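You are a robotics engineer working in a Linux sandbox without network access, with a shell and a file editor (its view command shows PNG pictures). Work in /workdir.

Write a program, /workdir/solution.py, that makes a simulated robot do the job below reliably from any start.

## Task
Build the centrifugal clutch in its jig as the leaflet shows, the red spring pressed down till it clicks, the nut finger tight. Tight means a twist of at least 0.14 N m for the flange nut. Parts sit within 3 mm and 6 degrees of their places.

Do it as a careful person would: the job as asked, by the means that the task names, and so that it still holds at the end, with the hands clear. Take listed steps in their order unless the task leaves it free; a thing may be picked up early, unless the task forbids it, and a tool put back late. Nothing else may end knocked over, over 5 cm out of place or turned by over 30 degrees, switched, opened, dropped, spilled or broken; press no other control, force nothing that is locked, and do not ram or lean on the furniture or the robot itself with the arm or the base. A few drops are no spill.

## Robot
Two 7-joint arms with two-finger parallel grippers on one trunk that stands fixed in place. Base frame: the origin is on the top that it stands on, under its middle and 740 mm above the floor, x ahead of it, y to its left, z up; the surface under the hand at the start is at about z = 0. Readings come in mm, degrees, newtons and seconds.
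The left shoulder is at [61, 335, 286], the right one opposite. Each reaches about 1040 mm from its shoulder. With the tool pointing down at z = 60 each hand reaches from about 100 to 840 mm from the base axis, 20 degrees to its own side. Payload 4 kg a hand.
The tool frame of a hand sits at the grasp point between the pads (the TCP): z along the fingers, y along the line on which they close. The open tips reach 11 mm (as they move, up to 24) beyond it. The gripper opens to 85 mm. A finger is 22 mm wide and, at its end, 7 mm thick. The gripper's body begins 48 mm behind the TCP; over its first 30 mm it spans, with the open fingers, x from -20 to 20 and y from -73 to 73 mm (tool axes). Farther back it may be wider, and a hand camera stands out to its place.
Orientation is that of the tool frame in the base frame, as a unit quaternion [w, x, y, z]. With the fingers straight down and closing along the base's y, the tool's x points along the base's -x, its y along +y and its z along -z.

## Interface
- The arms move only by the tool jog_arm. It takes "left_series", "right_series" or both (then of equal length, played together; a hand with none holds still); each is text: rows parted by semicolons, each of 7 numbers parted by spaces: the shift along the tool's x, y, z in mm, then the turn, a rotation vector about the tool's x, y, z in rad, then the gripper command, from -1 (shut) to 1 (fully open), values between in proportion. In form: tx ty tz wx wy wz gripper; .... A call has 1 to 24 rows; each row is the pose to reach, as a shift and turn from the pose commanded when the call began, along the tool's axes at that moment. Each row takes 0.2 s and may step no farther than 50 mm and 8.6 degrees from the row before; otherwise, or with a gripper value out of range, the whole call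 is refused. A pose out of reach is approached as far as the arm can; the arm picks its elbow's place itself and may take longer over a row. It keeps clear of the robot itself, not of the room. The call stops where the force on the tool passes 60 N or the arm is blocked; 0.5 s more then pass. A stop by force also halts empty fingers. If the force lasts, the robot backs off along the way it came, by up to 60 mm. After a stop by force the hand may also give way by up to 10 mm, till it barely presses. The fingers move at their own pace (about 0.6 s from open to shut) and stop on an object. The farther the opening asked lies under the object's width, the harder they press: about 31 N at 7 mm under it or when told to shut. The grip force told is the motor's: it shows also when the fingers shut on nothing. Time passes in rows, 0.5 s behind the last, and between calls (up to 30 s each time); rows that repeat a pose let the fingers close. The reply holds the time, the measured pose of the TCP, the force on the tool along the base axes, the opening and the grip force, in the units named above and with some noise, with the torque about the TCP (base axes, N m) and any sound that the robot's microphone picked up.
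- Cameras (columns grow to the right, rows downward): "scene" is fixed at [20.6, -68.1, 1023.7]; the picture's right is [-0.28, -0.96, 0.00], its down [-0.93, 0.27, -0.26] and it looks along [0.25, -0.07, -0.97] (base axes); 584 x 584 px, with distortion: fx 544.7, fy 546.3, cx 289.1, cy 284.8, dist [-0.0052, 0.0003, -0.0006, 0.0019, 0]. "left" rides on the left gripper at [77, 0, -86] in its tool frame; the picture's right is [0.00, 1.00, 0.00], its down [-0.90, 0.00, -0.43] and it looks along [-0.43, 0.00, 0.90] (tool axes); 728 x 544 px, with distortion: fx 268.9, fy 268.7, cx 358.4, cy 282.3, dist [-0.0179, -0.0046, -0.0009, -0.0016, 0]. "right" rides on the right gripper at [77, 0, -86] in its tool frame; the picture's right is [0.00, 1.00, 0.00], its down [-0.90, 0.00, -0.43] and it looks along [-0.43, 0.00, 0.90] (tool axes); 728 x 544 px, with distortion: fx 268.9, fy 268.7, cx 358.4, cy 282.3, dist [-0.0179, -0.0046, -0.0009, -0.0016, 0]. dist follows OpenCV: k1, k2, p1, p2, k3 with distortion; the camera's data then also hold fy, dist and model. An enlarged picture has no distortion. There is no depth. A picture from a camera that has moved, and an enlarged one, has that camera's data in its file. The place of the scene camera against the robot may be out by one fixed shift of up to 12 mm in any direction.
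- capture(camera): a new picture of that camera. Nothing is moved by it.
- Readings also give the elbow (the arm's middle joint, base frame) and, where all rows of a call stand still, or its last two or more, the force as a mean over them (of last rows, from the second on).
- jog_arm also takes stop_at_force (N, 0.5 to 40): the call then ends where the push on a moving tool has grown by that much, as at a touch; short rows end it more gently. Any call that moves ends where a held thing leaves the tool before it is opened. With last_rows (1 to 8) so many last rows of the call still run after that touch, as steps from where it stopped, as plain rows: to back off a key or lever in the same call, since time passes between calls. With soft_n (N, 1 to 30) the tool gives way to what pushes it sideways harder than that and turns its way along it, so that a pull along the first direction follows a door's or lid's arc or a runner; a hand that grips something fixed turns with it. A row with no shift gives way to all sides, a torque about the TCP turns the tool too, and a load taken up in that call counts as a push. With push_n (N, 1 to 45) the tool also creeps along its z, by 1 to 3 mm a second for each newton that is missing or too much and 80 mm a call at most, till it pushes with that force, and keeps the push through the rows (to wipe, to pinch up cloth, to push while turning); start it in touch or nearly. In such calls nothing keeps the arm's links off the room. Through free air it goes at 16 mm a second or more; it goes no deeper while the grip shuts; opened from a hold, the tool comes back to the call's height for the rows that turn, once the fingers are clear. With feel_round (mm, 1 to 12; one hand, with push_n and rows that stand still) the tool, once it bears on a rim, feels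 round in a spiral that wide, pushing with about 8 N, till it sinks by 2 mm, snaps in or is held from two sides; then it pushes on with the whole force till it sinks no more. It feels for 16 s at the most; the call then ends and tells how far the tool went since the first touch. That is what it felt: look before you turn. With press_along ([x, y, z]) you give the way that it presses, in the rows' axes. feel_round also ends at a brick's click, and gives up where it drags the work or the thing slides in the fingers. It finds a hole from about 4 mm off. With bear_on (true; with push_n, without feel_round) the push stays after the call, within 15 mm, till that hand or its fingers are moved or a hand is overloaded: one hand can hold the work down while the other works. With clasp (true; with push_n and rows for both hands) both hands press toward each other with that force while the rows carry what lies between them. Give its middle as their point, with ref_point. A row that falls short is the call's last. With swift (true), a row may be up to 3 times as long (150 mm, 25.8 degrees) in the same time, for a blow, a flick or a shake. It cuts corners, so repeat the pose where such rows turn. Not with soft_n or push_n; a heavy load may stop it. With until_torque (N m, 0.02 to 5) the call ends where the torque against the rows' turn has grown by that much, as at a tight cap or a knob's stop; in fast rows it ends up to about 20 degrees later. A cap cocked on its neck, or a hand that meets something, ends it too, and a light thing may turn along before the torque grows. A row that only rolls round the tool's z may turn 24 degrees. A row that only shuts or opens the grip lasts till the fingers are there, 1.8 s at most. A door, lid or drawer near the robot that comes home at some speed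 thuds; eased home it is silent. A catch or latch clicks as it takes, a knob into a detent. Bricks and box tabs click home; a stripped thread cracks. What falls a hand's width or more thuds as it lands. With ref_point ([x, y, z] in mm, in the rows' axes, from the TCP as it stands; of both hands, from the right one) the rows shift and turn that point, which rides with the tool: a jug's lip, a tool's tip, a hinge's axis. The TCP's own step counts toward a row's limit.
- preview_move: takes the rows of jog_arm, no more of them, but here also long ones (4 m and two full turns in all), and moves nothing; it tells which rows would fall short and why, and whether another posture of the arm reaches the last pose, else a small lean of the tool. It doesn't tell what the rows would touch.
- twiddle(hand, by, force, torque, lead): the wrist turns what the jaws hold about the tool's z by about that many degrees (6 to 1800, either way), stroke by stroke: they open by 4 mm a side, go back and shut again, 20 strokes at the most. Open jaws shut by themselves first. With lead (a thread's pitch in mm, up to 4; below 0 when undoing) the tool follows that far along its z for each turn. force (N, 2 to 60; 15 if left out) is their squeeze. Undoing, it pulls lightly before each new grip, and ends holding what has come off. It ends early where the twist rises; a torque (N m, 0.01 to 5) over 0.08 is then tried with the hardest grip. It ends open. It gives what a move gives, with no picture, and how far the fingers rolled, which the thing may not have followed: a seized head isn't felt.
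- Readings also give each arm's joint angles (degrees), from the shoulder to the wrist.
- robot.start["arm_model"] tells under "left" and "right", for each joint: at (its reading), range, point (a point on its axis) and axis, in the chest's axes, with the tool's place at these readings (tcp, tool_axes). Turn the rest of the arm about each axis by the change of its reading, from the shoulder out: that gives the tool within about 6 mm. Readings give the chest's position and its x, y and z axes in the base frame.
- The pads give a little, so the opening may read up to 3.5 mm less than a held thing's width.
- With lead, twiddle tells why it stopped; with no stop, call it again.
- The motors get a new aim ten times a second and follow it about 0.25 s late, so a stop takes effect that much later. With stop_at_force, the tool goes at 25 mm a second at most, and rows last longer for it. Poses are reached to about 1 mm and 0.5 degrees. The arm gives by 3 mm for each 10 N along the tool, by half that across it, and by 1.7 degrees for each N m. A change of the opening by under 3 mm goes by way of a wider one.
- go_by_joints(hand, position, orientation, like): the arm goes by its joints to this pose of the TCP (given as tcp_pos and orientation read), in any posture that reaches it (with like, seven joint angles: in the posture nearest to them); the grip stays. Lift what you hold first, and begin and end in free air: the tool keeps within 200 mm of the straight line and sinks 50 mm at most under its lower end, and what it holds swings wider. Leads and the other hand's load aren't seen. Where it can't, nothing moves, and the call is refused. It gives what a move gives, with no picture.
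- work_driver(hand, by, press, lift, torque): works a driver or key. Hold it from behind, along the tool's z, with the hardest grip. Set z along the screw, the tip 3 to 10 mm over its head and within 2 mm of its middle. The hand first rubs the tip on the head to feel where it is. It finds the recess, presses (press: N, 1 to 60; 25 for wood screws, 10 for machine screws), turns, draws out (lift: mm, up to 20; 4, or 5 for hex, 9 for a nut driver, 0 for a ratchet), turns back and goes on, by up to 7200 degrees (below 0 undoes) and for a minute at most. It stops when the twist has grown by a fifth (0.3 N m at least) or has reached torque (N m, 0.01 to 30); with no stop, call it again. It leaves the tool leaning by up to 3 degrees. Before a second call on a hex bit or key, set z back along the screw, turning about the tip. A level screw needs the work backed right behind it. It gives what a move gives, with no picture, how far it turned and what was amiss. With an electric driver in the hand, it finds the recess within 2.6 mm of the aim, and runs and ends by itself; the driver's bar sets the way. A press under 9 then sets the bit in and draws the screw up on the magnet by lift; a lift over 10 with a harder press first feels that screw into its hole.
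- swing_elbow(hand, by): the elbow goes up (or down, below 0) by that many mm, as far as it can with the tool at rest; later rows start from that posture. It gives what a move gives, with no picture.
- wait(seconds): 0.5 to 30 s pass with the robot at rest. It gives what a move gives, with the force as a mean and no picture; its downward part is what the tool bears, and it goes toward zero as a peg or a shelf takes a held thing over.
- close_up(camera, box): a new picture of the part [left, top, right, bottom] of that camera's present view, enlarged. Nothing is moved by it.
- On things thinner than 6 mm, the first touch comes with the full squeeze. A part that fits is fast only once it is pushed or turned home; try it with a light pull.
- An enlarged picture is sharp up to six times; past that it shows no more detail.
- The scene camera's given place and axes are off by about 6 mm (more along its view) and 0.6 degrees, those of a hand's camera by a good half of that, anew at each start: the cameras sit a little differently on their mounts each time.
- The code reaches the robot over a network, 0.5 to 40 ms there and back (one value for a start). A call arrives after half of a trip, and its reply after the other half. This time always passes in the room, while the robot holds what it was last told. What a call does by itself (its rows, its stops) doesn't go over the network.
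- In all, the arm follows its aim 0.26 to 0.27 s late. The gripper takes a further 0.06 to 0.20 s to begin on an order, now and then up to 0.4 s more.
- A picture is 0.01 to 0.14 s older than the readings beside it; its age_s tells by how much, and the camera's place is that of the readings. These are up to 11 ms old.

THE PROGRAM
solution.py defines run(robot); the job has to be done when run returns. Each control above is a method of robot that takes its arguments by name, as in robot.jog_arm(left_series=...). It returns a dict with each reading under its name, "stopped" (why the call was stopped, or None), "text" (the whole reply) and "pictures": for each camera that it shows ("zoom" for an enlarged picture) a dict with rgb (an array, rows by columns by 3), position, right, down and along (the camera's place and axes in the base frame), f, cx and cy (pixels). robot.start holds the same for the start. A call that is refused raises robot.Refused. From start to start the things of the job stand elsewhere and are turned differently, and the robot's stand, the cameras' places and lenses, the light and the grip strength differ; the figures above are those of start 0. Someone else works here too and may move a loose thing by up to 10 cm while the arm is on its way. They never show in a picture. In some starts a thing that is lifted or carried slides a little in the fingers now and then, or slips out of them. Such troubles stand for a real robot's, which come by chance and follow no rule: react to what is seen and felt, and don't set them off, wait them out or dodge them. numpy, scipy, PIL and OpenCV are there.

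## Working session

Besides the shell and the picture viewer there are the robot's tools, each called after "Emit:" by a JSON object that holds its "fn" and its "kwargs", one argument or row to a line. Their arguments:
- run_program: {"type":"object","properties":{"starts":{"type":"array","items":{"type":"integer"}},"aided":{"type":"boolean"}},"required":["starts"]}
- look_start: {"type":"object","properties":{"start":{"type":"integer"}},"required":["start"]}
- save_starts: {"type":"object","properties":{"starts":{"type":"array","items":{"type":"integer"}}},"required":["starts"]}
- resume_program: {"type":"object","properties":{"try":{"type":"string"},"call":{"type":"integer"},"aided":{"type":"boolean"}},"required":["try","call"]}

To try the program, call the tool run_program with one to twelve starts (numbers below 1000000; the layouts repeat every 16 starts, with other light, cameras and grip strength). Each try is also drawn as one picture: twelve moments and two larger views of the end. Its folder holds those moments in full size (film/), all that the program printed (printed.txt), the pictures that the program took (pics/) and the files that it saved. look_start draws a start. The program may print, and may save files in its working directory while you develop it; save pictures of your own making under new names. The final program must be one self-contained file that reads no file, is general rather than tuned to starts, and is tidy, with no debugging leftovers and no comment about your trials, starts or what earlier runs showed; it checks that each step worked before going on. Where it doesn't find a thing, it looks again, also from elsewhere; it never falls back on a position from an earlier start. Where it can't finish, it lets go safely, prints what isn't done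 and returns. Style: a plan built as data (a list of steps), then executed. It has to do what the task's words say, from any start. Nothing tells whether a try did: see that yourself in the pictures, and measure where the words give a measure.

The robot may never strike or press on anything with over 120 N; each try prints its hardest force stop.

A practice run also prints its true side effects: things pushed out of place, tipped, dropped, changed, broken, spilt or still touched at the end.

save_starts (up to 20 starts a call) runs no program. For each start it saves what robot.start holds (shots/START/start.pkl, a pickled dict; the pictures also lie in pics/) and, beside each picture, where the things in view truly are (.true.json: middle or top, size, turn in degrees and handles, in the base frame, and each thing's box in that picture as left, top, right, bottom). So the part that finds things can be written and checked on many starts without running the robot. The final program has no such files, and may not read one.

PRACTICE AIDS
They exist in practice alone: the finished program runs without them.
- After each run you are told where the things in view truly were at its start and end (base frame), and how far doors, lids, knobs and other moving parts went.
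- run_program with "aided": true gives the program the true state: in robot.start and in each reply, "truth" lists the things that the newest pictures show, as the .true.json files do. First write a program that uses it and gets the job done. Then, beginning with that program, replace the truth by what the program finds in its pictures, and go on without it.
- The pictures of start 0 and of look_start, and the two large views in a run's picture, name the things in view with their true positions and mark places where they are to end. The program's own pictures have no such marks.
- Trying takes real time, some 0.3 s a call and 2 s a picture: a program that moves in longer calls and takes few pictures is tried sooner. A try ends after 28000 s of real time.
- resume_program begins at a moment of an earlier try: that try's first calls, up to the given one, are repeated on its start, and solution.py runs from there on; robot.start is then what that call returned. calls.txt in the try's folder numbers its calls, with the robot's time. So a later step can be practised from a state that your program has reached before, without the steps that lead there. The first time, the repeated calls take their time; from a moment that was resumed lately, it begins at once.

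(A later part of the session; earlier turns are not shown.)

```bash
kill -- -$(cat /tmp/bash_jobs.1000/4a6b27dc324f/pid); cd /workdir/dev; cat p1_geo.py p2_shape.py p3_parts.py
```

```text
"""Builds the centrifugal clutch in its jig. Lengths are in mm, angles in degrees, poses are 4 x 4 matrices."""
import functools
import itertools
from dataclasses import dataclass, field

import cv2
import numpy as np
from scipy.optimize import least_squares
from scipy.spatial.transform import Rotation

X, Y, Z = np.eye(3)


# ---------------------------------------------------------------- poses

def pose(position=(0, 0, 0), rotation=None):
    matrix = np.eye(4)
    matrix[:3, 3] = position
    if rotation is not None:
        matrix[:3, :3] = rotation
    return matrix


def shift(x=0.0, y=0.0, z=0.0):
    return pose((x, y, z))


def turn(axis, angle):
    return pose(rotation=Rotation.from_rotvec(unit(axis) * np.radians(angle)).as_matrix())


def twist(vector):
    """The pose for a shift (first three numbers) and a rotation vector in rad (last three)."""
    return pose(vector[:3], Rotation.from_rotvec(vector[3:]).as_matrix())


def untwist(matrix):
    return np.r_[matrix[:3, 3], Rotation.from_matrix(matrix[:3, :3]).as_rotvec()]


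def inverse(matrix):
    return pose(-matrix[:3, :3].T @ matrix[:3, 3], matrix[:3, :3].T)


def apply(matrix, points):
    return np.asarray(points, float) @ matrix[:3, :3].T + matrix[:3, 3]


def unit(vectors):
    vectors = np.asarray(vectors, float)
    return vectors / (np.linalg.norm(vectors, axis=-1, keepdims=True) + 1e-12)


def norm(vector):
    return float(np.linalg.norm(vector))


def angle_between(a, b):
    return float(np.degrees(np.arccos(np.clip(unit(a) @ unit(b), -1, 1))))


def wrap(angle, period=360.0):
    return (angle + period / 2) % period - period / 2


def heading(vector):
    return float(np.degrees(np.arctan2(vector[1], vector[0])))


def polar(radius, angle):
    return np.stack([radius * np.cos(np.radians(angle)), radius * np.sin(np.radians(angle))], -1)


def swing(a, b):
    """The smallest turn that takes direction a to direction b."""
    axis = np.cross(a, b)
    if norm(axis) < 1e-6:
        axis = np.cross(a, X if abs(unit(a)[0]) < 0.9 else Y)
    return turn(axis, angle_between(a, b))


def turned_in_place(matrix, rotation):
    return pose(matrix[:3, 3], rotation[:3, :3] @ matrix[:3, :3])


def levelled(matrix):
    return turned_in_place(matrix, swing(matrix[:3, 2], Z))


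def tilt_of(matrix):
    return angle_between(matrix[:3, 2], Z)


# ---------------------------------------------------------------- shapes

def arc(radius, start=0.0, end=360.0, at=(0, 0)):
    whole = abs(end - start) == 360
    count = max(3, int(abs(end - start) / 6))
    return polar(radius, np.linspace(start, end, count, endpoint=not whole)) + at


def rectangle(x0, x1, y0, y1):
    return np.array([[x0, y0], [x1, y0], [x1, y1], [x0, y1]], float)


class Shape:
    """A solid made of prisms along z. It knows its edges, and what it hides from a camera."""

    def __init__(self, spacing=1.0, cell=0.5):
        self.spacing, self.cell = spacing, cell
        self.points, self.tangents = np.zeros((0, 3)), np.zeros((0, 3))
        self.walls, self.prisms, self.hoops = [], [], []
        self.grid = None

    def prism(self, outline, z0, z1, holes=(), bevel=0.0, foot=True, drawn=True, hollow=False):
        """Adds a prism with a counter-clockwise outline. A hollow one has only edges, one not drawn only bulk."""
        if not hollow:
            self.prisms.append((outline, holes, z0, z1))
        for loop in [outline, *(hole[::-1] for hole in holes)] if drawn else []:
            along = unit(np.roll(loop, -1, 0) - loop)
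            before = np.roll(along, 1, 0)
            outward = np.c_[along[:, 1], -along[:, 0]]
            cosine = (along * before).sum(1)
            inward = -(outward + np.roll(outward, 1, 0)) / (1 + cosine[:, None])
            self.walls.append((loop, outward, cosine < 0.8, z0, z1 - bevel))
            self.rim(loop, z1 - bevel)
            if bevel:
                self.rim(loop + bevel * inward, z1)
            if foot:
                self.rim(loop, z0)
        return self

    def cylinder(self, radius, z0, z1, at=(0, 0), bore=0.0, **options):
        return self.prism(arc(radius, at=at), z0, z1, [arc(bore, at=at)] if bore else [], **options)

    def hoop(self, radius, thickness):
        self.hoops.append((radius, thickness / 2))
        return self.cylinder(radius + thickness / 3, thickness / 6, thickness * 5 / 6,
                             bore=radius - thickness / 3, drawn=False)

    def rim(self, loop, z):
        closed = np.vstack([loop, loop[:1]])
        run = np.r_[0, np.cumsum(np.linalg.norm(np.diff(closed, axis=0), axis=1))]
        count = max(8, int(run[-1] / self.spacing))
        marks = (np.arange(count) + 0.5) * run[-1] / count
        points = np.c_[np.interp(marks, run, closed[:, 0]), np.interp(marks, run, closed[:, 1]), np.full(count, z)]
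        along = unit(np.diff(closed, axis=0))[np.searchsorted(run, marks) - 1]
        self.points = np.vstack([self.points, points])
        self.tangents = np.vstack([self.tangents, np.c_[along, np.zeros(count)]])

    def build(self):
        """Fills the grid of cells that tells inside from outside."""
        self.corners = np.vstack([np.c_[outline, np.full(len(outline), z)]
                                  for outline, _, *heights in self.prisms for z in heights])
        self.low, self.high = self.corners.min(0) - 1, self.corners.max(0) + 1
        self.middle = (self.low + self.high) / 2
        self.radius = float(np.linalg.norm(self.corners - self.middle, axis=1).max())
        size = np.ceil((self.high - self.low) / self.cell).astype(int) + 1
        self.grid = np.zeros(size, bool)
        for outline, holes, z0, z1 in self.prisms:
            layer = np.zeros(size[:2], np.uint8)
            for loop, value in [(outline, 1), *((hole, 0) for hole in holes)]:
                cells = np.round((loop - self.low[:2]) / self.cell * 16).astype(np.int32)
                cv2.fillPoly(layer, [cells[:, ::-1].copy()], value, shift=4)
            layer = cv2.erode(layer, np.ones((3, 3), np.uint8))
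            first, last = np.round((np.array([z0, z1]) - self.low[2]) / self.cell).astype(int)
            self.grid[:, :, first + 1:last] |= layer[:, :, None] > 0
        inward = np.cross(Z, self.tangents)
        (below, above), (out_below, out_above) = ([self.contains(self.points + side * inward + up * Z)
                                                   for up in (-1.2, 1.2)] for side in (1.0, -1.0))
        flush = below & above & (out_below == out_above)
        self.points, self.tangents = self.points[~flush], self.tangents[~flush]
        return self

    def contains(self, points):
        cells = np.round((points - self.low) / self.cell).astype(int)
        cells = np.clip(cells, 0, np.array(self.grid.shape) - 1)
        return self.grid[cells[..., 0], cells[..., 1], cells[..., 2]]

    def hides(self, points, eye):
        """Which of the points this solid hides from the eye (all in the solid's own frame)."""
        rays = unit(eye - points)
        with np.errstate(divide="ignore", invalid="ignore"):
            a, b = (self.low - points) / rays, (self.high - points) / rays
        enter = np.maximum(np.nanmax(np.minimum(a, b), 1), 0.3)
        leave = np.nanmin(np.maximum(a, b), 1)
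        hidden = np.zeros(len(points), bool)
        hit = leave > enter
        if hit.any():
            steps = enter[hit, None] + np.arange(0, (leave - enter)[hit].max(), 1.6 * self.cell)
            hidden[hit] = self.contains(points[hit, None] + rays[hit, None] * steps[..., None]).any(1)
        return hidden

    def edges(self, eye):
        """Points and directions of the edges and outlines that an eye sees."""
        points, tangents = [self.points], [self.tangents]
        for loop, outward, sharp, z0, z1 in self.walls:
            facing = ((eye[:2] - loop) * outward).sum(1) > 0
            heights = np.arange(z0 + self.spacing / 2, z1, self.spacing)
            for corner in loop[sharp | (facing != np.roll(facing, 1))]:
                points.append(np.c_[np.tile(corner, (len(heights), 1)), heights])
                tangents.append(np.tile(Z, (len(heights), 1)))
        for radius, half in self.hoops:
            angles = np.arange(0, 360, np.degrees(self.spacing / radius))
            core = np.c_[polar(radius, angles), np.full(len(angles), half)]
            along = np.c_[polar(1, angles + 90), np.zeros(len(angles))]
            across = half * unit(np.cross(along, eye - core))
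            points += [core + across, core - across]
            tangents += [along, along]
        points, tangents = np.vstack(points), np.vstack(tangents)
        end_on = np.abs((unit(eye - points) * tangents).sum(1)) > 0.96
        seen = ~self.hides(points, eye) & ~end_on
        return points[seen], tangents[seen]


# ---------------------------------------------------------------- the kit

BOARD_SIZE, BOARD_TOP = np.array([640.0, 300.0]), 14.0
LEAFLET_WIDTH, LEAFLET_HEIGHT, LEAFLET_LEAN, WALL_BEHIND = 420.0, 265.0, 134.0, 212.0
PIN_CIRCLE, SHORT_PIN_ANGLE = 28.0, 62.0
PLATE_TOP, SHORT_PIN_TOP, HUB_TOP, TALL_PIN_TOP, SHOULDER, SHAFT_TOP = 39.2, 47.2, 55.2, 62.2, 82.5, 96.3
THREAD_PITCH, NUT_TORQUE = 1.25, 0.22
THIRDS = (0, 120, 240)


def sector(inner, outer, start, end):
    return np.vstack([arc(outer, start, end), arc(inner, end, start)])


def back_plate_shape():
    shape = Shape(1.2).cylinder(35.5, PLATE_TOP - 2.5, PLATE_TOP, bevel=0.4)
    shape.cylinder(11, PLATE_TOP, HUB_TOP, bevel=0.75).cylinder(6, HUB_TOP, SHOULDER, bevel=0.6)
    shape.cylinder(4.9, SHOULDER, SHAFT_TOP, bevel=0.7, foot=False)
    for angle in THIRDS:
        shape.cylinder(3, PLATE_TOP, TALL_PIN_TOP, at=polar(PIN_CIRCLE, angle), bevel=1.15)
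        shape.cylinder(2.5, PLATE_TOP, SHORT_PIN_TOP, at=polar(PIN_CIRCLE, angle + SHORT_PIN_ANGLE), bevel=1.15)
    return shape.build()


def shoe_shape():
    holes = [arc(3.4, at=polar(27.9, 0)), arc(3.15, at=polar(27.8, 62.3))]
    shape = Shape().prism(sector(12.9, 34, -14, 96.8), 0, 10.1, holes)
    return shape.prism(sector(34, 36.3, 14.4, 96.8), 0.2, 10.1).prism(sector(12.9, 16.9, -14, 96.8), 10.1, 16.1).build()


def cover_shape():
    outline = np.vstack([arc(6.7, angle - 60, angle + 60, polar(PIN_CIRCLE, angle)) for angle in THIRDS])
    return Shape().prism(outline, 0, 2.4, [arc(6.5), *(arc(3.6, at=polar(PIN_CIRCLE, a)) for a in THIRDS)]).build()


def drum_shape():
    holes = [arc(9), *(arc(4.2, at=polar(28, angle)) for angle in range(0, 360, 60))]
    teeth = np.vstack([polar(np.array([16.7, 20.4, 20.4, 16.7]), angle + np.array([-9, -2, 2, 9]))
                       for angle in range(15, 360, 30)])
    shape = Shape(1.5).cylinder(40.3, 0, 25, bore=37.3, drawn=False).cylinder(40.3, 0, 27.3, hollow=True)
    shape.prism(arc(39.5), 25, 28, holes, foot=False).cylinder(14.1, 28, 43.4, bore=9, foot=False)
    return shape.prism(teeth, 35.7, 39.3, [arc(14.1)]).build()


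def nut_shape():
    shape = Shape(0.7).cylinder(11, 0, 1.5, bore=5.1)
    return shape.prism(polar(9.8, np.arange(0, 360, 60)), 1.5, 11.8, [arc(5.1)], bevel=0.6).build()


def ring_shape(radius, bore, height, bevel):
    return Shape(0.7).cylinder(radius, 0, height, bore=bore, bevel=bevel).build()


@dataclass
class Pinch:
    """A way to hold a part: the point between the pads, the heading of the closing line, the width there,
    how far the tips reach past the point, and how far the pads sit to the side of it."""
    point: tuple
    heading: float
    width: float
    depth: float
    aside: float = 0.0
    for_fitting: bool = True


@dataclass(eq=False)
class Part:
    """A kind of part. `colour` is in colour logs against the board; `period` is the turn that leaves it the same
    (0: any); `two_faced`: it fits either way up; `rests`: the angles, about its first pinch, at which it can lie."""
    name: str
    shape: Shape
    colour: tuple
    period: float
    two_faced: bool
    pinches: list
    rests: tuple = (0,)

    @property
    def height(self):
        return self.shape.high[2] - 1


def all_round(step, start, *pinch, **options):
    return [Pinch(pinch[0], angle, *pinch[1:], **options) for angle in range(start, 360, step)]


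BOARD = Shape(8, 2).prism(rectangle(-1, 1, -1, 1) * BOARD_SIZE / 2, 0, BOARD_TOP, foot=False).build()
BACK_PLATE = back_plate_shape()
STEEL, BLACKENED = (0.2, 0.13, 0.02), (-0.65, 0.14, 0.04)
RED, BRONZE, BRASS = (-0.45, 0.9, -0.04), (-0.8, 0.46, -0.39), (-0.25, 0.23, -0.5)
SHOE = Part("shoe", shoe_shape(), STEEL, 360, False,
            [Pinch((14.35, 13.9, 8), 130.2, 57.9, 3, -3), Pinch((14.35, 13.9, 8), 310.2, 57.9, 3, 3),
             *(Pinch((16.35, 14.4, 7), angle, 29, 4, for_fitting=False) for angle in (41.4, 221.4))], (0, 90, -90, 165))
SPRING = Part("spring", Shape().hoop(20.7, 5).build(), RED, 0, True, all_round(15, 0, (0, 0, 2.5), 46.4, 2, 3))
COVER = Part("cover", cover_shape(), BLACKENED, 120, True,
             [Pinch((*polar(7, a), 1.2), a + flip, 55, 3.2) for a in THIRDS for flip in (0, 180)])
SPACER = Part("spacer", ring_shape(12, 6.35, 7.9, 0.4), STEEL, 0, True, all_round(15, 0, (0, 0, 4), 24, 2.5), (0, 90))
BUSH = Part("bush", ring_shape(8.55, 6.25, 18, 0.6), BRONZE, 0, True, all_round(15, 0, (0, 0, 9), 17, 5), (0, 90))
DRUM = Part("drum", drum_shape(), BLACKENED, 60, False,
            all_round(15, 0, (0, 0, 37.5), 38.5, 6) + all_round(15, 0, (0, 0, 16), 80.6, 8, for_fitting=False),
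            (0, 90, 150, 180))
WASHER = Part("washer", ring_shape(13, 5.2, 2.4, 0.3), STEEL, 0, True, all_round(15, 0, (0, 0, 1.2), 26, 3.2))
NUT = Part("nut", nut_shape(), BRASS, 60, False,
           all_round(30, 0, (0, 0, 0.8), 22, 4, for_fitting=False) + all_round(60, 30, (0, 0, 7.5), 17, 4), (0, 102, 180))
PARTS = (SHOE, SPRING, COVER, SPACER, BUSH, DRUM, WASHER, NUT)
```

```bash
cd /workdir/dev; cat p4_view.py p5_find.py
```

```text
# ---------------------------------------------------------------- pictures

class View:
    """A picture with the pose of its camera; `screens` are (shape, pose) pairs that may hide things in it."""

    def __init__(self, picture):
        self.rgb = np.ascontiguousarray(picture["rgb"])
        axes = np.c_[picture["right"], picture["down"], picture["along"]]
        self.told = pose(picture["position"], Rotation.from_matrix(axes).as_matrix())
        self.pose, self.tool = self.told, None
        self.focal = np.array([picture["f"], picture.get("fy", picture["f"])])
        self.centre = np.array([picture["cx"], picture["cy"]])
        self.bend = picture.get("dist", (0, 0))[:2]
        self.size = np.array(self.rgb.shape[1::-1])
        self.screens = []
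        self.tones = {}

    @property
    def eye(self):
        return self.pose[:3, 3]

    def project(self, points):
        local = apply(inverse(self.pose), points)
        flat = local[..., :2] / np.maximum(local[..., 2:], 1.0)
        square = np.minimum((flat ** 2).sum(-1, keepdims=True), 4.0)
        return flat * (1 + self.bend[0] * square + self.bend[1] * square ** 2) * self.focal + self.centre

    def shows(self, pixels, margin=2):
        return ((pixels > margin) & (pixels < self.size - 1 - margin)).all(-1)

    def ray(self, pixels):
        flat = (np.asarray(pixels, float) - self.centre) / self.focal
        flat /= 1 + self.bend[0] * (flat ** 2).sum(-1, keepdims=True)
        return unit(np.concatenate([flat, np.ones_like(flat[..., :1])], -1)) @ self.pose[:3, :3].T

    def at_height(self, pixels, z):
        rays = self.ray(pixels)
        return self.eye + rays * (z - self.eye[2]) / np.minimum(rays[..., 2:], -0.02)

    def scale(self, point):
        """Pixels per mm at a point."""
        return self.focal[0] / max((point - self.eye) @ self.pose[:3, 2], 1.0)

    def tone(self, blur):
        """Log brightness and two log colour ratios; the latter are stressed, as shadows leave them alone."""
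        blur = max(0.8, round(blur * 2) / 2)
        if blur not in self.tones:
            r, g, b = cv2.split(np.log(cv2.GaussianBlur(self.rgb.astype(np.float32), (0, 0), blur) + 25))
            self.tones[blur] = cv2.merge([(r + g + b) / 3, 2.0 * (r - g), 1.2 * ((r + g) / 2 - b)])
        return self.tones[blur]

    def sample(self, image, pixels):
        pixels = pixels.astype(np.float32)
        return cv2.remap(image, pixels[..., 0], pixels[..., 1], cv2.INTER_LINEAR, borderMode=cv2.BORDER_REPLICATE)

    def outline(self, shape, where):
        """The shape's visible edges: points in its own frame, their pixels, and the normals in the picture."""
        points, tangents = shape.edges(apply(inverse(where), self.eye))
        world = apply(where, points)
        pixels = self.project(world)
        seen = self.shows(pixels)
        for screen, place in self.screens:
            back = inverse(place)
            seen &= ~screen.hides(apply(back, world), apply(back, self.eye))
        along = unit(self.project(apply(where, points + 0.1 * tangents)) - pixels)
        return points[seen], pixels[seen], np.c_[along[:, 1], -along[:, 0]][seen]

    def match(self, shape, where, spread):
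        """For each edge point of the shape, the edges that the picture has within a few spreads (mm) of it."""
        points, pixels, normals = self.outline(shape, where)
        if len(points) < 5:
            return None
        scale = self.scale(apply(where, shape.middle))
        spread = max(spread * scale, 0.7)
        step = max(0.5, spread / 4)
        offsets = np.arange(-14, 15) * step
        tone = self.tone(max(step, 0.12 * scale))
        line = pixels[:, None] + normals[:, None] * offsets[:, None]
        aside = np.c_[-normals[:, 1], normals[:, 0]][:, None] * max(1.0, 0.4 * scale, step)
        left, middle, right = (self.sample(tone, line + k * aside) for k in (-1, 0, 1))
        profile = (left + middle + right) / 3
        width = max(step, 0.12 * scale, 0.8)
        across = np.linalg.norm(profile[:, 2:] - profile[:, :-2], axis=2) / (2 * step)
        along = np.linalg.norm(right - left, axis=2)[:, 1:-1] / (2 * norm(aside[0]))
        a, b, c = across[:, :-2], across[:, 1:-1], across[:, 2:]
        contrast = 2.5 * width * np.maximum(b - 1.5 * along[:, 1:-1], 0)
        strength = contrast ** 2 / (contrast ** 2 + 0.12 ** 2) * ((b > a) & (b >= c))
        found = offsets[2:-2] + step * np.clip((a - c) / (2 * (a + c - 2 * b) - 1e-9), -0.5, 0.5)
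        return Match(self, points, pixels, normals, found, strength, spread, scale)


@dataclass
class Match:
    view: View
    points: np.ndarray
    pixels: np.ndarray
    normals: np.ndarray
    found: np.ndarray
    strength: np.ndarray
    spread: float
    scale: float

    def moved(self, where):
        """How far each point lies along its normal from where it was looked for."""
        return ((self.view.project(apply(where, self.points)) - self.pixels) * self.normals).sum(1)

    def pull(self, moved):
        """Each point's way to the edges near it, and how much it counts."""
        gap = self.found - moved[:, None]
        weight = self.strength * np.exp(-0.5 * (gap / self.spread) ** 2)
        total = weight.sum(1)
        return (weight * gap).sum(1) / (total + 1e-9), total / (total + 0.3)

    def support(self):
        """For each point, from 0 to 1, how well an edge of the picture bears it out."""
        return (np.sqrt(self.strength) * np.exp(-0.5 * (self.found / self.spread) ** 2)).max(1)


def settle(values, limits, spreads, matches_at, moved_at):
    """Moves parameters till model edges lie on picture edges; `limits` are their expected sizes."""
    values, limits = np.array(values, float), np.array(limits, float)
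    for spread in spreads:
        matches = matches_at(values, spread)
        if not matches:
            break
        moved = moved_at(values, matches)
        nudges = np.eye(len(values)) * np.minimum(limits, 1.0) * 0.01
        slopes = [(np.concatenate(moved_at(values + nudge, matches)) - np.concatenate(moved)) / nudge.max()
                  for nudge in nudges]
        slope = np.array(slopes).T
        cuts = np.cumsum([len(m) for m in moved])[:-1]
        noise = np.concatenate([np.full(len(m.points), 3 * m.spread) for m in matches])
        change = np.zeros(len(values))
        for _ in range(6):
            now = np.split(np.concatenate(moved) + slope @ change, cuts)
            gap, weight = (np.concatenate(k) for k in zip(*(m.pull(n) for m, n in zip(matches, now))))
            weighted = slope.T * weight / noise ** 2
            change += np.linalg.solve(weighted @ slope + np.diag(limits ** -2.0),
                                      weighted @ gap - (values + change) / limits ** 2)
        values += change
    return values


COARSE, FINE = (2.0, 1.4, 1.0, 0.7), (0.7, 0.5, 0.35, 0.25, 0.18, 0.18)


def fit(shape, where, views, spreads=FINE, shifts=(10, 10, 10), turns=(20, 20, 20), axes=None):
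    """Refines a pose in the views. Shifts and turns say how far it may be off, along `axes` or the base's."""
    frame = pose(apply(where, shape.middle), axes)
    local = inverse(frame) @ where

    def placed(values):
        return frame @ twist(values) @ local

    def matches_at(values, spread):
        return [m for m in (view.match(shape, placed(values), spread) for view in views) if m]

    def moved_at(values, matches):
        return [m.moved(placed(values)) for m in matches]

    limits = np.maximum(np.r_[shifts, np.radians(turns)], 1e-5)
    return placed(settle(np.zeros(6), limits, spreads, matches_at, moved_at))


def agreement(shape, where, views, spread=0.3):
    """From 0 to 1, how much of the shape's outline the pictures show at this pose."""
    matches = [view.match(shape, where, spread) for view in views]
    return float(np.mean([m.support().mean() if m else 0.0 for m in matches]))


# ---------------------------------------------------------------- finding things

def colour_logs(rgb):
    """Log brightness, log red over green, and log blue over green."""
    r, g, b = np.moveaxis(np.log(np.asarray(rgb, np.float32) + 8), -1, 0)
    return np.stack([(r + g + b) / 3, r - g, b - g], -1)


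def is_green(logs):
    return (logs[..., 1] + logs[..., 2] < -0.11) & (logs[..., 1] - logs[..., 2] < 0.24) & (logs[..., 0] > 3.9)


def plan_view(view, frame, low, high, cell, z):
    """The picture's colour logs on a grid in a level frame, and where the picture has them."""
    grid = np.stack(np.meshgrid(*(np.arange(a, b, cell) for a, b in zip(low, high)), indexing="ij"), -1)
    world = apply(frame, np.dstack([grid, np.full(grid.shape[:2], z)]))
    pixels = view.project(world)
    seen = view.shows(pixels) & ((world - view.eye) @ view.pose[:3, 2] > 50)
    if view.tool is not None:
        local = apply(inverse(view.pose), world)
        seen &= local[..., 1] < 0.17 * local[..., 2]
    smooth = cv2.GaussianBlur(view.rgb, (0, 0), max(0.6, 0.5 * cell * view.scale(world.mean((0, 1)))))
    return grid, colour_logs(view.sample(smooth, pixels)), seen


def patches(mask, least=1):
    """The connected patches of a mask, the largest first."""
    count, labels, stats, _ = cv2.connectedComponentsWithStats(mask.astype(np.uint8))
    return [labels == k for k in sorted(range(1, count), key=lambda k: -stats[k, 4]) if stats[k, 4] >= least]


def disc(size):
    return cv2.getStructuringElement(cv2.MORPH_ELLIPSE, (size, size))


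def opened(mask, size):
    return cv2.morphologyEx(mask.astype(np.uint8), cv2.MORPH_OPEN, disc(size)) > 0


def closed(mask, size):
    return cv2.morphologyEx(mask.astype(np.uint8), cv2.MORPH_CLOSE, disc(size)) > 0


def find_board(views):
    """The green board's pose, its y toward the white leaflet; None if too little of it shows."""
    plans = [plan_view(view, np.eye(4), (0, -700), (1000, 700), 4, BOARD_TOP) for view in views]
    grid = plans[0][0]
    green = np.any([opened(is_green(logs) & seen, 7) for _, logs, seen in plans], 0)
    if green.sum() * 16 < 0.35 * BOARD_SIZE.prod():
        return None
    best = (-np.inf, None)
    evidence = np.where(green, 1.0, np.where(np.any([seen for *_, seen in plans], 0), -0.3, 0.0)).astype(np.float32)
    for yaw in np.arange(0, 180, 2.0):
        stencil = np.zeros((181, 181), np.float32)
        corners = apply(turn(Z, yaw), np.c_[rectangle(-1, 1, -1, 1) * BOARD_SIZE / 2, np.zeros(4)])[:, :2] / 4 + 90
        cv2.fillPoly(stencil, [np.round(corners[:, ::-1]).astype(np.int32)], 1.0)
        score = cv2.filter2D(evidence, -1, stencil, borderType=cv2.BORDER_CONSTANT)
        if score.max() > best[0]:
            best = (score.max(), shift(*grid[np.unravel_index(score.argmax(), score.shape)]) @ turn(Z, yaw))
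    sides = (best[1], best[1] @ turn(Z, 180))
    return max(sides, key=lambda board: sum(paper_beside(view, board)[1].sum() for view in views))


def board_colour(view, board):
    """The board's colour logs in this picture; they give the picture's brightness and colour cast."""
    _, logs, seen = plan_view(view, board, -BOARD_SIZE / 2, BOARD_SIZE / 2, 4, BOARD_TOP)
    green = is_green(logs) & seen
    return np.median(logs[green], 0) if green.sum() > 30 else None


def paper_beside(view, board):
    """A grid along the board's far side, and where it shows paper."""
    grid, logs, seen = plan_view(view, board, (-450, BOARD_SIZE[1] / 2 + 6), (450, BOARD_SIZE[1] / 2 + 100), 1, 0)
    tone = board_colour(view, board)
    if tone is None:
        return grid, np.zeros_like(seen)
    bright, red, blue = np.moveaxis(logs - tone, -1, 0)
    return grid, seen & (bright > 0.25) & (blue > -0.08) & (red < 0.24)


def find_leaflet(views, board):
    """The pose of the middle of the leaflet's foot, or None if the pictures don't show the whole foot."""
    grids, papers = zip(*(paper_beside(view, board) for view in views))
    grid, paper = grids[0], np.any(papers, 0)
    strips = cv2.morphologyEx(paper.astype(np.uint8), cv2.MORPH_OPEN, np.ones((41, 1), np.uint8)) > 0
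    columns = strips.any(1)
    if columns.sum() < 0.7 * LEAFLET_WIDTH:
        return None
    along, foot = grid[columns, 0, 0], grid[0, strips[columns].argmax(1), 1]
    line = (0, np.median(foot))
    for band in (9, 4, 2):
        near = np.abs(foot - np.polyval(line, along)) < band
        line = np.polyfit(along[near], foot[near], 1)
    if abs(np.ptp(along[near]) - LEAFLET_WIDTH) > 25:
        return None
    middle = (along[near].min() + along[near].max()) / 2
    return board @ shift(middle, np.polyval(line, middle) - 2) @ turn(Z, heading((1, line[0])))


def find_back_plate(view, board):
    """The rough place of the brass back plate on the board, or None."""
    grid, logs, seen = plan_view(view, board, -BOARD_SIZE / 2, BOARD_SIZE / 2, 2, BOARD_TOP + PLATE_TOP)
    _, red, blue = np.moveaxis(logs - board_colour(view, board), -1, 0)
    found = patches(closed(seen & (blue < -0.22) & (red + blue < -0.03), 9), 300)
    if not found:
        return None
    middle, _ = cv2.minEnclosingCircle(grid[found[0]].astype(np.float32))
    return pose(apply(board, (*middle, BOARD_TOP)))


class EdgeMap:
    """For every direction, each pixel's nearness to an edge of that direction, at a coarse scale."""
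    DIRECTIONS = 8

    def __init__(self, view, point, half, resolution):
        self.view, self.resolution = view, resolution
        scale = view.scale(point)
        self.factor = resolution / scale
        self.origin = view.project(point) - half * scale
        size = int(2 * half * resolution)
        pixels = self.origin + np.stack(np.meshgrid(np.arange(size), np.arange(size)), -1) / self.factor
        tone = view.sample(view.tone(0.5 / self.factor), pixels)
        dx, dy = (cv2.Sobel(tone, cv2.CV_32F, *order) / 4 for order in ((1, 0), (0, 1)))
        xx, xy, yy = (dx * dx).sum(2), (dx * dy).sum(2), (dy * dy).sum(2)
        power = np.hypot(xx - yy, 2 * xy)
        angle = np.arctan2(2 * xy, xx - yy) / 2
        step = np.dstack([np.cos(angle), np.sin(angle)])
        cells = np.stack(np.meshgrid(np.arange(size), np.arange(size)), -1)
        crest = (power >= view.sample(power, cells + step)) & (power >= view.sample(power, cells - step))
        strength = power / (power + 0.13 ** 2) * crest * view.shows(pixels)
        self.maps = np.zeros((self.DIRECTIONS, size, size), np.float32)
        for k in range(self.DIRECTIONS):
            layer = (strength * np.cos(angle - k * np.pi / self.DIRECTIONS) ** 12).astype(np.float32)
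            self.maps[k] = np.maximum.reduce([layer, 0.8 * cv2.dilate(layer, disc(3)), 0.45 * cv2.dilate(layer, disc(5))])

    def best_shift(self, shape, where, reach):
        """Slides the shape's outline over the picture by up to `reach` mm; gives the best score and the ray to
        the shape's middle there."""
        _, pixels, normals = self.view.outline(shape, where)
        if len(pixels) < 10:
            return 0.0, None
        keep = slice(None, None, max(1, len(pixels) // 140))
        span, size = int(reach * self.resolution), self.maps.shape[1]
        cells = np.round((pixels[keep] - self.origin) * self.factor).astype(int) - span
        layers = np.round(np.arctan2(normals[keep, 1], normals[keep, 0]) / np.pi * self.DIRECTIONS).astype(int)
        total = np.zeros((2 * span + 1, 2 * span + 1), np.float32)
        for (x, y), layer in zip(cells, layers % self.DIRECTIONS):
            if 0 <= min(x, y) and max(x, y) + 2 * span < size:
                total += self.maps[layer, y:y + 2 * span + 1, x:x + 2 * span + 1]
        row, column = np.unravel_index(total.argmax(), total.shape)
        pixel = self.view.project(apply(where, shape.middle)) + (np.array([column, row]) - span) / self.factor
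        return float(total.max()) / len(cells), self.view.ray(pixel)


def slide_to_edges(shape, guesses, views, reach, resolution=1.3):
    """Each guessed pose moved to where its outline suits the pictures best, with a score; the best first.
    With one picture it keeps its height."""
    point = apply(guesses[0], shape.middle)
    maps = [EdgeMap(view, point, 1.3 * shape.radius + reach + 12, resolution) for view in views]
    scored = []
    for where in guesses:
        scores, rays = zip(*(edges.best_shift(shape, where, reach) for edges in maps))
        if min(scores) > 0:
            middle = apply(where, shape.middle)
            across = [np.eye(3) - np.outer(ray, ray) for ray in rays]
            rows = np.vstack([*across, 0.02 * Z])
            wanted = np.r_[np.ravel([a @ (view.eye - middle) for a, view in zip(across, views)]), 0]
            move = np.linalg.lstsq(rows, wanted, rcond=None)[0]
            scored.append((np.mean(scores) - 0.03 * norm(rows @ move - wanted), pose(move) @ where))
    return sorted(scored, key=lambda pair: -pair[0])


def calibrate(views, places):
    """The camera's error on its mount, and the back plate's pose, from views in which it was found at `places`."""
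    marks = BACK_PLATE.points[::9]
    targets = [view.project(apply(place, marks)) for view, place in zip(views, places)]
    start = pose((*np.mean([place[:2, 3] for place in places], 0), BOARD_TOP), places[0][:3, :3])
    limits = np.array([10, 10, 0.3, 1e-4, 1e-4, 0.1, 5, 5, 5, 0.012, 0.012, 0.012])

    def placed(values):
        for view in views:
            view.pose = view.told @ twist(values[6:])
        return start @ twist(values[:6])

    def misses(values):
        where = apply(placed(values), marks)
        return np.r_[np.ravel([(v.project(where) - t) / 10 for v, t in zip(views, targets)]), values / limits]

    def matches_at(values, spread):
        where = placed(values)
        return [m for m in (view.match(BACK_PLATE, where, spread) for view in views) if m]

    def moved_at(values, matches):
        where = placed(values)
        return [m.moved(where) for m in matches]

    values = settle(least_squares(misses, np.zeros(12), x_scale=limits).x, limits, FINE, matches_at, moved_at)
    return twist(values[6:]), placed(values)
```

```bash
cd /workdir/dev; cat p6_arm.py p7_room.py
```

```text
# ---------------------------------------------------------------- arms

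DOWN = pose(rotation=np.diag([-1.0, 1.0, -1.0]))
OPEN = 85.0


def tool_pose(position, yaw, lean=(0, 0, 0)):
    """The tool pointing down, turned by yaw about the vertical and then leant by a rotation vector."""
    return pose(position) @ twist(np.r_[0, 0, 0, np.radians(lean)]) @ turn(Z, yaw) @ DOWN


def yaw_and_lean(tool):
    lean = swing(-Z, tool[:3, 2])
    return heading(-(inverse(lean) @ tool)[:3, 0]), np.degrees(untwist(lean)[3:])


def tip_depth(opening):
    """How far the finger tips reach beyond the TCP; they move on an arc."""
    return 24.3 - 57.15 + np.sqrt(57.15 ** 2 - (opening / 2 - 5.5) ** 2)


@functools.lru_cache(maxsize=8)
def hand_shape(opening):
    """What of the fingers may stand between the hand's camera and a part."""
    shape, tip = Shape(), tip_depth(opening)
    for side in (-1, 1):
        for half_width, thickness, back, front in ((11.5, 8.5, 24, -0.5), (14, 20, 40, 24), (20, 31, 60, 40)):
            across = sorted(side * (opening / 2 + np.array([-1, thickness])))
            shape.prism(rectangle(-half_width, half_width, *across), tip - back, tip - front, drawn=False)
    return shape.prism(rectangle(-38, 38, -45, 45), -70, -55, drawn=False).build()


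@functools.lru_cache(maxsize=64)
def hand_points(opening):
    """Points on the hand and wrist in the tool's frame, each with the room that it needs around it."""
    tip, inner, rows = tip_depth(opening), opening / 2, []
    for back, half_width, thickness, room in ((0, 11, 7, 0.3), (6, 11, 7, 0.3), (14, 11, 8, 0.5), (25, 13, 13, 1.5),
                                              (38, 19, 22, 3), (52, 20, 31, 4)):
        rows += [(x, side * (inner + y), tip - back, room) for side in (-1, 1)
                 for x in np.linspace(-half_width, half_width, 5) for y in (0, thickness / 2, thickness)]
    rows += [(x, y, -56, 10) for x in (-14, 0, 14) for y in np.linspace(-54, 54, 8)]
    rows += [(0, y, -80, 25) for y in (-45, 45)] + [(x, 0, -80, 25) for x in (-20, 0, 20)]
    rows += [(x, y, z, 9) for x, z in ((58, -90), (80, -80), (99, -72), (108, -98)) for y in (-22, 0, 22)]
    rows += [(50, y, -160, 35) for y in (-25, 25)] + [(0, 0, -z, 54) for z in range(115, 320, 40)]
    return np.array(rows, float)


def zyz(rotation):
    return np.degrees([np.arctan2(rotation[1, 2], rotation[0, 2]), np.arccos(np.clip(rotation[2, 2], -1, 1)),
                       np.arctan2(rotation[2, 1], -rotation[2, 0])])


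class Trouble(Exception):
    """Something didn't go as it should."""


class Link:
    """The robot with its newest readings."""

    def __init__(self, robot):
        self.robot, self.Refused = robot, robot.Refused
        self.readings = dict(robot.start)

    def call(self, name, **arguments):
        reply = getattr(self.robot, name)(**arguments)
        self.readings.update(reply)
        return reply


class Arm:
    def __init__(self, link, name):
        self.link, self.name = link, name
        model = link.readings["arm_model"][name]
        joints = np.array(model["point"]) + link.readings["chest position"]
        self.sense = -np.sign(model["axis"][0][2])
        self.ranges = np.array(model["range"])
        self.shoulder = np.r_[joints[0, :2], joints[1, 2]]
        self.upper, self.fore = norm(joints[3] - joints[1]), norm(joints[5] - joints[3])
        self.hand = norm(np.array(model["tcp"]) - model["point"][5])
        self.lens = link.readings["pictures"][name]
        self.told_mount = inverse(self.pose) @ View(self.lens).pose
        self.lever = self.told_mount[:3, :3].T @ self.told_mount[:3, 3]
        self.correction = np.eye(4)
        self.home = self.pose
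        self.grip = OPEN

    def reading(self, key):
        return self.link.readings[f"{self.name}_{key}"]

    @property
    def pose(self):
        w, x, y, z = self.reading("orientation")
        return pose(self.reading("tcp_pos"), Rotation.from_quat([x, y, z, w]).as_matrix())

    @property
    def opening(self):
        return self.reading("grip_width")

    @property
    def mount(self):
        return self.told_mount @ self.correction

    def wrist(self, tool):
        return tool[:3, 3] - self.hand * tool[:3, 2]

    def posture(self, tool):
        """Joint angles and the elbow's place for this tool pose with the elbow on top; None out of reach."""
        span = self.wrist(tool) - self.shoulder
        length = norm(span)
        if not abs(self.upper - self.fore) < length < self.upper + self.fore:
            return None
        along = span / length
        hinge = unit(np.cross(Z, along))
        ahead = (self.upper ** 2 - self.fore ** 2 + length ** 2) / (2 * length)
        upper = ahead * along + np.sqrt(self.upper ** 2 - ahead ** 2) * np.cross(along, hinge)
        fore = unit(span - upper)
        bend = angle_between(upper, fore)
        forearm = np.c_[np.cross(hinge, fore), hinge, fore]
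        roll, nod, spin = zyz(forearm.T @ tool[:3, :3] @ np.diag([-1.0, -1.0, 1.0]))
        if abs(roll) > 110:
            roll, nod, spin = wrap(roll + 180), -nod, wrap(spin + 180)
        pitch = angle_between(Z, fore) * np.sign(fore @ np.cross(hinge, Z)) - bend
        angles = np.array([-self.sense * heading(span), wrap(pitch), 0, bend, self.sense * roll, nod, self.sense * spin])
        return angles, self.shoulder + upper

    def slack(self, tool):
        """How many degrees the joint nearest to its end has to spare, less what it should keep."""
        found = self.posture(tool)
        if found is None:
            return -90.0
        spare = np.minimum(found[0] - self.ranges[:, 0], self.ranges[:, 1] - found[0])
        keep = [10, 10, 0, 3 if found[0][3] > 90 else 16, 10, 5, 20]
        return float((spare - keep).min())

    def sweep(self, start, goal):
        """Poses from start to goal on which the wrist goes round the shoulder and the roll stays in its range."""
        ends = []
        for tool in (start, goal):
            span = self.wrist(tool) - self.shoulder
            yaw, lean = yaw_and_lean(tool)
            roll = (yaw - heading(span)) % 360
            found = self.posture(tool)
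            if found:
                roll += 360 * round((180 - self.sense * (found[0][6] + found[0][4]) - roll) / 360)
            ends.append(np.r_[norm(span[:2]), heading(span), tool[2, 3], roll, lean])
        count = int(max(norm(goal[:3, 3] - start[:3, 3]) / 30, abs(ends[1][3] - ends[0][3]) / 7,
                        norm(ends[1][4:] - ends[0][4:]) / 5)) + 1
        path = []
        for radius, bearing, height, roll, *lean in np.linspace(*ends, count + 1)[1:]:
            tool = tool_pose((0, 0, height), bearing + roll, lean)
            tool[:2, 3] = self.shoulder[:2] + polar(radius, bearing) + self.hand * tool[:2, 2]
            path.append(tool)
        return path

    def aimed(self, point, roll, tilt, distance, above=0.0):
        """The tool pose at which the camera has a point `above` degrees over the middle of its picture.
        Roll counts from the bearing of the point; at a tilt of 25 the camera looks straight down."""
        tool = turn(Z, heading(point - self.shoulder) + roll) @ turn(Y, tilt) @ DOWN
        return pose(point - apply(tool @ self.mount @ turn(X, above), distance * Z)) @ tool

    def series(self, rows):
        command = 2 * self.grip / OPEN - 1
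        return {f"{self.name}_series": ";".join(" ".join(f"{v:.5f}" for v in [*row, command]) for row in rows)}

    def jog(self, rows, **options):
        return self.link.call("jog_arm", **self.series(rows), **options)

    def follow(self, path, pace=45.0, rest=0, **options):
        """Moves through poses by at most `pace` mm a row; gives why the arm was stopped, if it was."""
        path = list(path)
        while path:
            back, rows, last = inverse(self.pose), [], np.zeros(6)
            while path and len(rows) < 24 - rest:
                row = untwist(back @ path[0])
                if norm(row[3:]) > 2.6 and rows:
                    break
                count = int(max(norm(row[:3] - last[:3]) / pace, np.degrees(norm(row[3:] - last[3:])) / 8.3)) + 1
                last = last + (row - last) / count
                rows.append(last)
                if count == 1:
                    path.pop(0)
            reply = self.jog(rows + [last] * (0 if path else rest), **options)
            if reply["stopped"]:
                return reply["stopped"]
        return None

    def go_exactly(self, tool):
        """Moves straight to a pose, and takes out what is left of the way without chasing the arm's own scatter."""
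        stopped = self.follow([tool], pace=12, rest=1)
        for _ in range(4):
            miss = untwist(inverse(self.pose) @ tool)
            if stopped or (norm(miss[:3]) < 0.65 and np.degrees(norm(miss[3:])) < 0.5):
                break
            stopped = self.jog([0.65 * miss] * 2)["stopped"]
        if stopped:
            raise Trouble(f"the {self.name} arm was stopped: {stopped}")

    def feel_way(self, move, force, pace=2.2):
        """Shifts the tool slowly by a vector in the base frame; tells whether it touched something on the way."""
        move = self.pose[:3, :3].T @ move
        count = min(24, int(norm(move) / pace) + 1)
        reply = self.jog([np.r_[move * k / count, 0, 0, 0] for k in range(1, count + 1)], stop_at_force=force)
        return bool(reply["stopped"])

    def set_grip(self, opening):
        self.grip = float(np.clip(opening, 0, OPEN))
        self.jog([np.zeros(6)] * 2)

    def can_follow(self, path):
        back = inverse(self.pose)
        reply = self.link.call("preview_move", **self.series([untwist(back @ tool) for tool in path]))
        return "every row is in reach" in reply["text"]

    def raise_elbow(self):
        """Brings the elbow back on top if it has drifted."""
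        found = self.posture(self.pose)
        if found and norm(found[1] - self.reading("elbow")) > 90:
            self.link.call("swing_elbow", hand=self.name, by=found[1][2] - self.reading("elbow")[2])

    def photo(self, point, half):
        """An enlarged picture that reaches `half` mm to each side of a point."""
        local = apply(inverse(self.pose @ self.mount), point)
        flat = local[:2] / max(local[2], 1.0)
        flat *= 1 + self.lens["dist"][0] * min(flat @ flat, 3.0)
        size = np.array(self.lens["rgb"].shape[1::-1])
        reach = np.minimum(self.lens["f"] * half / max(local[2], 1.0) * size / size[1], size / 2)
        middle = np.clip(flat * self.lens["f"] + (self.lens["cx"], self.lens["cy"]), reach, size - reach)
        box = [int(v) for v in np.r_[middle - reach, middle + reach]]
        picture = self.link.call("close_up", camera=self.name, box=box)["pictures"]["zoom"]
        view = View(picture)
        view.told[:3, 3] = self.reading("tcp_pos") + view.told[:3, :3] @ self.lever
        view.pose = view.told @ self.correction
        view.tool = view.told @ inverse(self.told_mount)
        view.screens = [(hand_shape(round(self.opening)), view.tool)]
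        return view


# ---------------------------------------------------------------- the room, and ways through it

def box_distance(points, low, high):
    beyond = np.maximum(low - points, points - high)
    return np.linalg.norm(np.maximum(beyond, 0), axis=-1) + np.minimum(beyond.max(-1), 0)


def post_distance(points, posts):
    """Distance to the nearest of upright cylinders, given as rows of x, y, radius and top."""
    side = np.linalg.norm(points[:, None, :2] - posts[:, :2], axis=2) - posts[:, 2]
    above = points[:, None, 2] - posts[:, 3]
    return (np.hypot(np.maximum(side, 0), np.maximum(above, 0)) + np.minimum(np.maximum(side, above), 0)).min(1)


class Room:
    """What the arms must keep clear of. The board's frame lies on the table, its y toward the leaflet."""

    def __init__(self, arms):
        self.arms = arms
        self.board = None
        self.leaflet = None
        self.jig = None
        self.things = []
        self.marks = np.zeros((0, 2))

    def floor(self, point):
        inside = (np.abs(apply(inverse(self.board), point)[..., :2]) < BOARD_SIZE / 2).all(-1)
        return np.where(inside, BOARD_TOP, 0.0)

    def ground_distance(self, points):
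        half = BOARD_SIZE / 2
        local = apply(inverse(self.board), points)
        return np.minimum(points[:, 2], box_distance(local, np.r_[-half, -50], np.r_[half, BOARD_TOP]))

    def leaflet_distance(self, points):
        """Distance to the leaflet, or to the wall that may stand right behind it."""
        if self.leaflet is None:
            frame, half_width = self.board @ shift(y=BOARD_SIZE[1] / 2 + 25), np.inf
        else:
            frame, half_width = self.leaflet, LEAFLET_WIDTH / 2 + 5
        along, behind, z = apply(inverse(frame), points).T
        face = unit([-LEAFLET_HEIGHT, LEAFLET_LEAN]) @ [behind, z]
        sheet = np.maximum.reduce([np.abs(along) - half_width, face, z - LEAFLET_HEIGHT])
        return np.minimum(sheet - np.minimum(z / 15, 4), WALL_BEHIND - behind)

    def posts(self, at_jig=False):
        """The robot's trunk and the jig as upright cylinders. For work at the jig, it counts with its pins alone."""
        posts = [(0, 0, 55, 1200), *((*arm.shoulder[:2], 50, arm.shoulder[2] + 50) for arm in self.arms)]
        if self.jig is not None:
            base = pose(self.jig[:3, 3], self.board[:3, :3])
            if at_jig:
                base, bulk = self.jig, [(*polar(PIN_CIRCLE, angle), 3, TALL_PIN_TOP) for angle in THIRDS]
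            else:
                bulk = [(x, y, 15, 14) for x in (-33, 33) for y in (-12, 12, -25, 25)]
                bulk += [(0, 0, 42, TALL_PIN_TOP + 8), (0, 0, 22, SHOULDER), (0, 0, 12, SHAFT_TOP + 4)]
            posts += [(*apply(base, (x, y, 0))[:2], radius, base[2, 3] + top) for x, y, radius, top in bulk]
        return np.array(posts, float)

    def bulk_distance(self, points, but=(), at_jig=False):
        """Distance to whatever stands on the table."""
        distance = np.minimum(self.leaflet_distance(points), post_distance(points, self.posts(at_jig)))
        for thing in self.things:
            if thing.solid and thing not in but:
                distance = np.minimum(distance, thing.distance(points))
        return distance

    def clearance(self, arm, tool, opening, load=None, but=(), at_jig=False):
        """The least room to spare round the arm, and round the points of its load, with the tool at this pose."""
        hand = hand_points(round(opening))
        points, needs = [apply(tool, hand[:, :3])], [hand[:, 3]]
        found = arm.posture(tool)
        if found:
            points.append(np.linspace(arm.wrist(tool), found[1], 5)[1:])
            needs.append(np.linspace(54, 60, 4))
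        if load is not None:
            points.append(apply(tool, load))
            needs.append(np.full(len(load), 6.0))
        points, needs = np.vstack(points), np.concatenate(needs)
        distance = np.minimum(self.ground_distance(points), self.bulk_distance(points, but, at_jig))
        for other in self.arms:
            if other is not arm:
                chain = [other.posture(other.home)[1], other.wrist(other.home), apply(other.home, (0, 0, -30))]
                links = np.vstack([np.linspace(a, b, 7) for a, b in zip(chain, chain[1:])])
                sizes = np.r_[np.full(7, 62), np.linspace(62, 110, 7)]
                distance = np.minimum(distance, (np.linalg.norm(points[:, None] - links, axis=2) - sizes).min(1))
        return float((distance - needs).min())

    def in_sight(self, eye, point, but=(), at_jig=False):
        line = point + np.arange(15, norm(eye - point), 8)[:, None] * unit(eye - point)
        return self.bulk_distance(line, but, at_jig).min() > (-5 if at_jig else 4)

    def raised(self, arm, tool, height):
        """The tool lifted to a height, and brought in or out as far as the arm needs for that."""
        outward = np.r_[unit(arm.wrist(tool)[:2] - arm.shoulder[:2]), 0]
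        lifted = shift(z=max(height - tool[2, 3], 0)) @ tool
        for step in (0, -15, 15, -30, 30, -60, 60, -100):
            if arm.slack(pose(step * outward) @ lifted) > -2:
                return pose(step * outward) @ lifted
        return lifted

    def routes(self, arm, goal, load=None, but=()):
        """Clear ways from where the tool is to the goal, the most direct first."""
        start = arm.pose
        ways = [[]] + [[self.raised(arm, start, z), self.raised(arm, goal, z)] for z in (100, 150, 190, 250, 330)]
        for z in (190, 300):
            bearing = heading(self.board[:3, 3] - arm.shoulder)
            hub = tool_pose((*arm.shoulder[:2] + polar(400, bearing), z), bearing + 180)
            ways.append([self.raised(arm, start, z), hub, self.raised(arm, goal, z)])
        start_room, goal_room = (self.clearance(arm, tool, arm.grip, load, but) - 1 for tool in (start, goal))
        least_slack = min(-3.0, arm.slack(start) - 1)

        def clear(tool):
            from_start, to_goal = (norm(tool[:2, 3] - end[:2, 3]) for end in (start, goal))
            needed = min(6, start_room + max(from_start - 20, 0) / 10, max(goal_room, -1) + max(to_goal - 20, 0) / 10)
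            return arm.slack(tool) >= least_slack and self.clearance(arm, tool, arm.grip, load, but) >= needed

        for stops in ways:
            stops = [start, *stops, goal]
            path = [tool for a, b in zip(stops, stops[1:]) if norm(a - b) > 1e-6 for tool in arm.sweep(a, b)]
            if all(map(clear, path)):
                yield path or [goal]

    def travel(self, arm, goal, load=None, but=(), then=()):
        """Takes the tool to the goal if there is a clear way from which the poses `then` can be reached too."""
        for other in self.arms:
            if other is not arm and norm(other.pose[:3, 3] - other.home[:3, 3]) > 15:
                if not self.travel(other, other.home):
                    raise Trouble(f"the {other.name} arm can't get out of the way")
        for path in itertools.islice(self.routes(arm, goal, load, but), 2):
            marks = [path[k] for k in np.unique(np.linspace(0, len(path) - 1, 18).astype(int))]
            if arm.can_follow([*marks, *then]):
                stopped = arm.follow(path, rest=2)
                if stopped:
                    raise Trouble(f"the {arm.name} arm was stopped on its way: {stopped}")
                arm.raise_elbow()
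                return True
        return False
```

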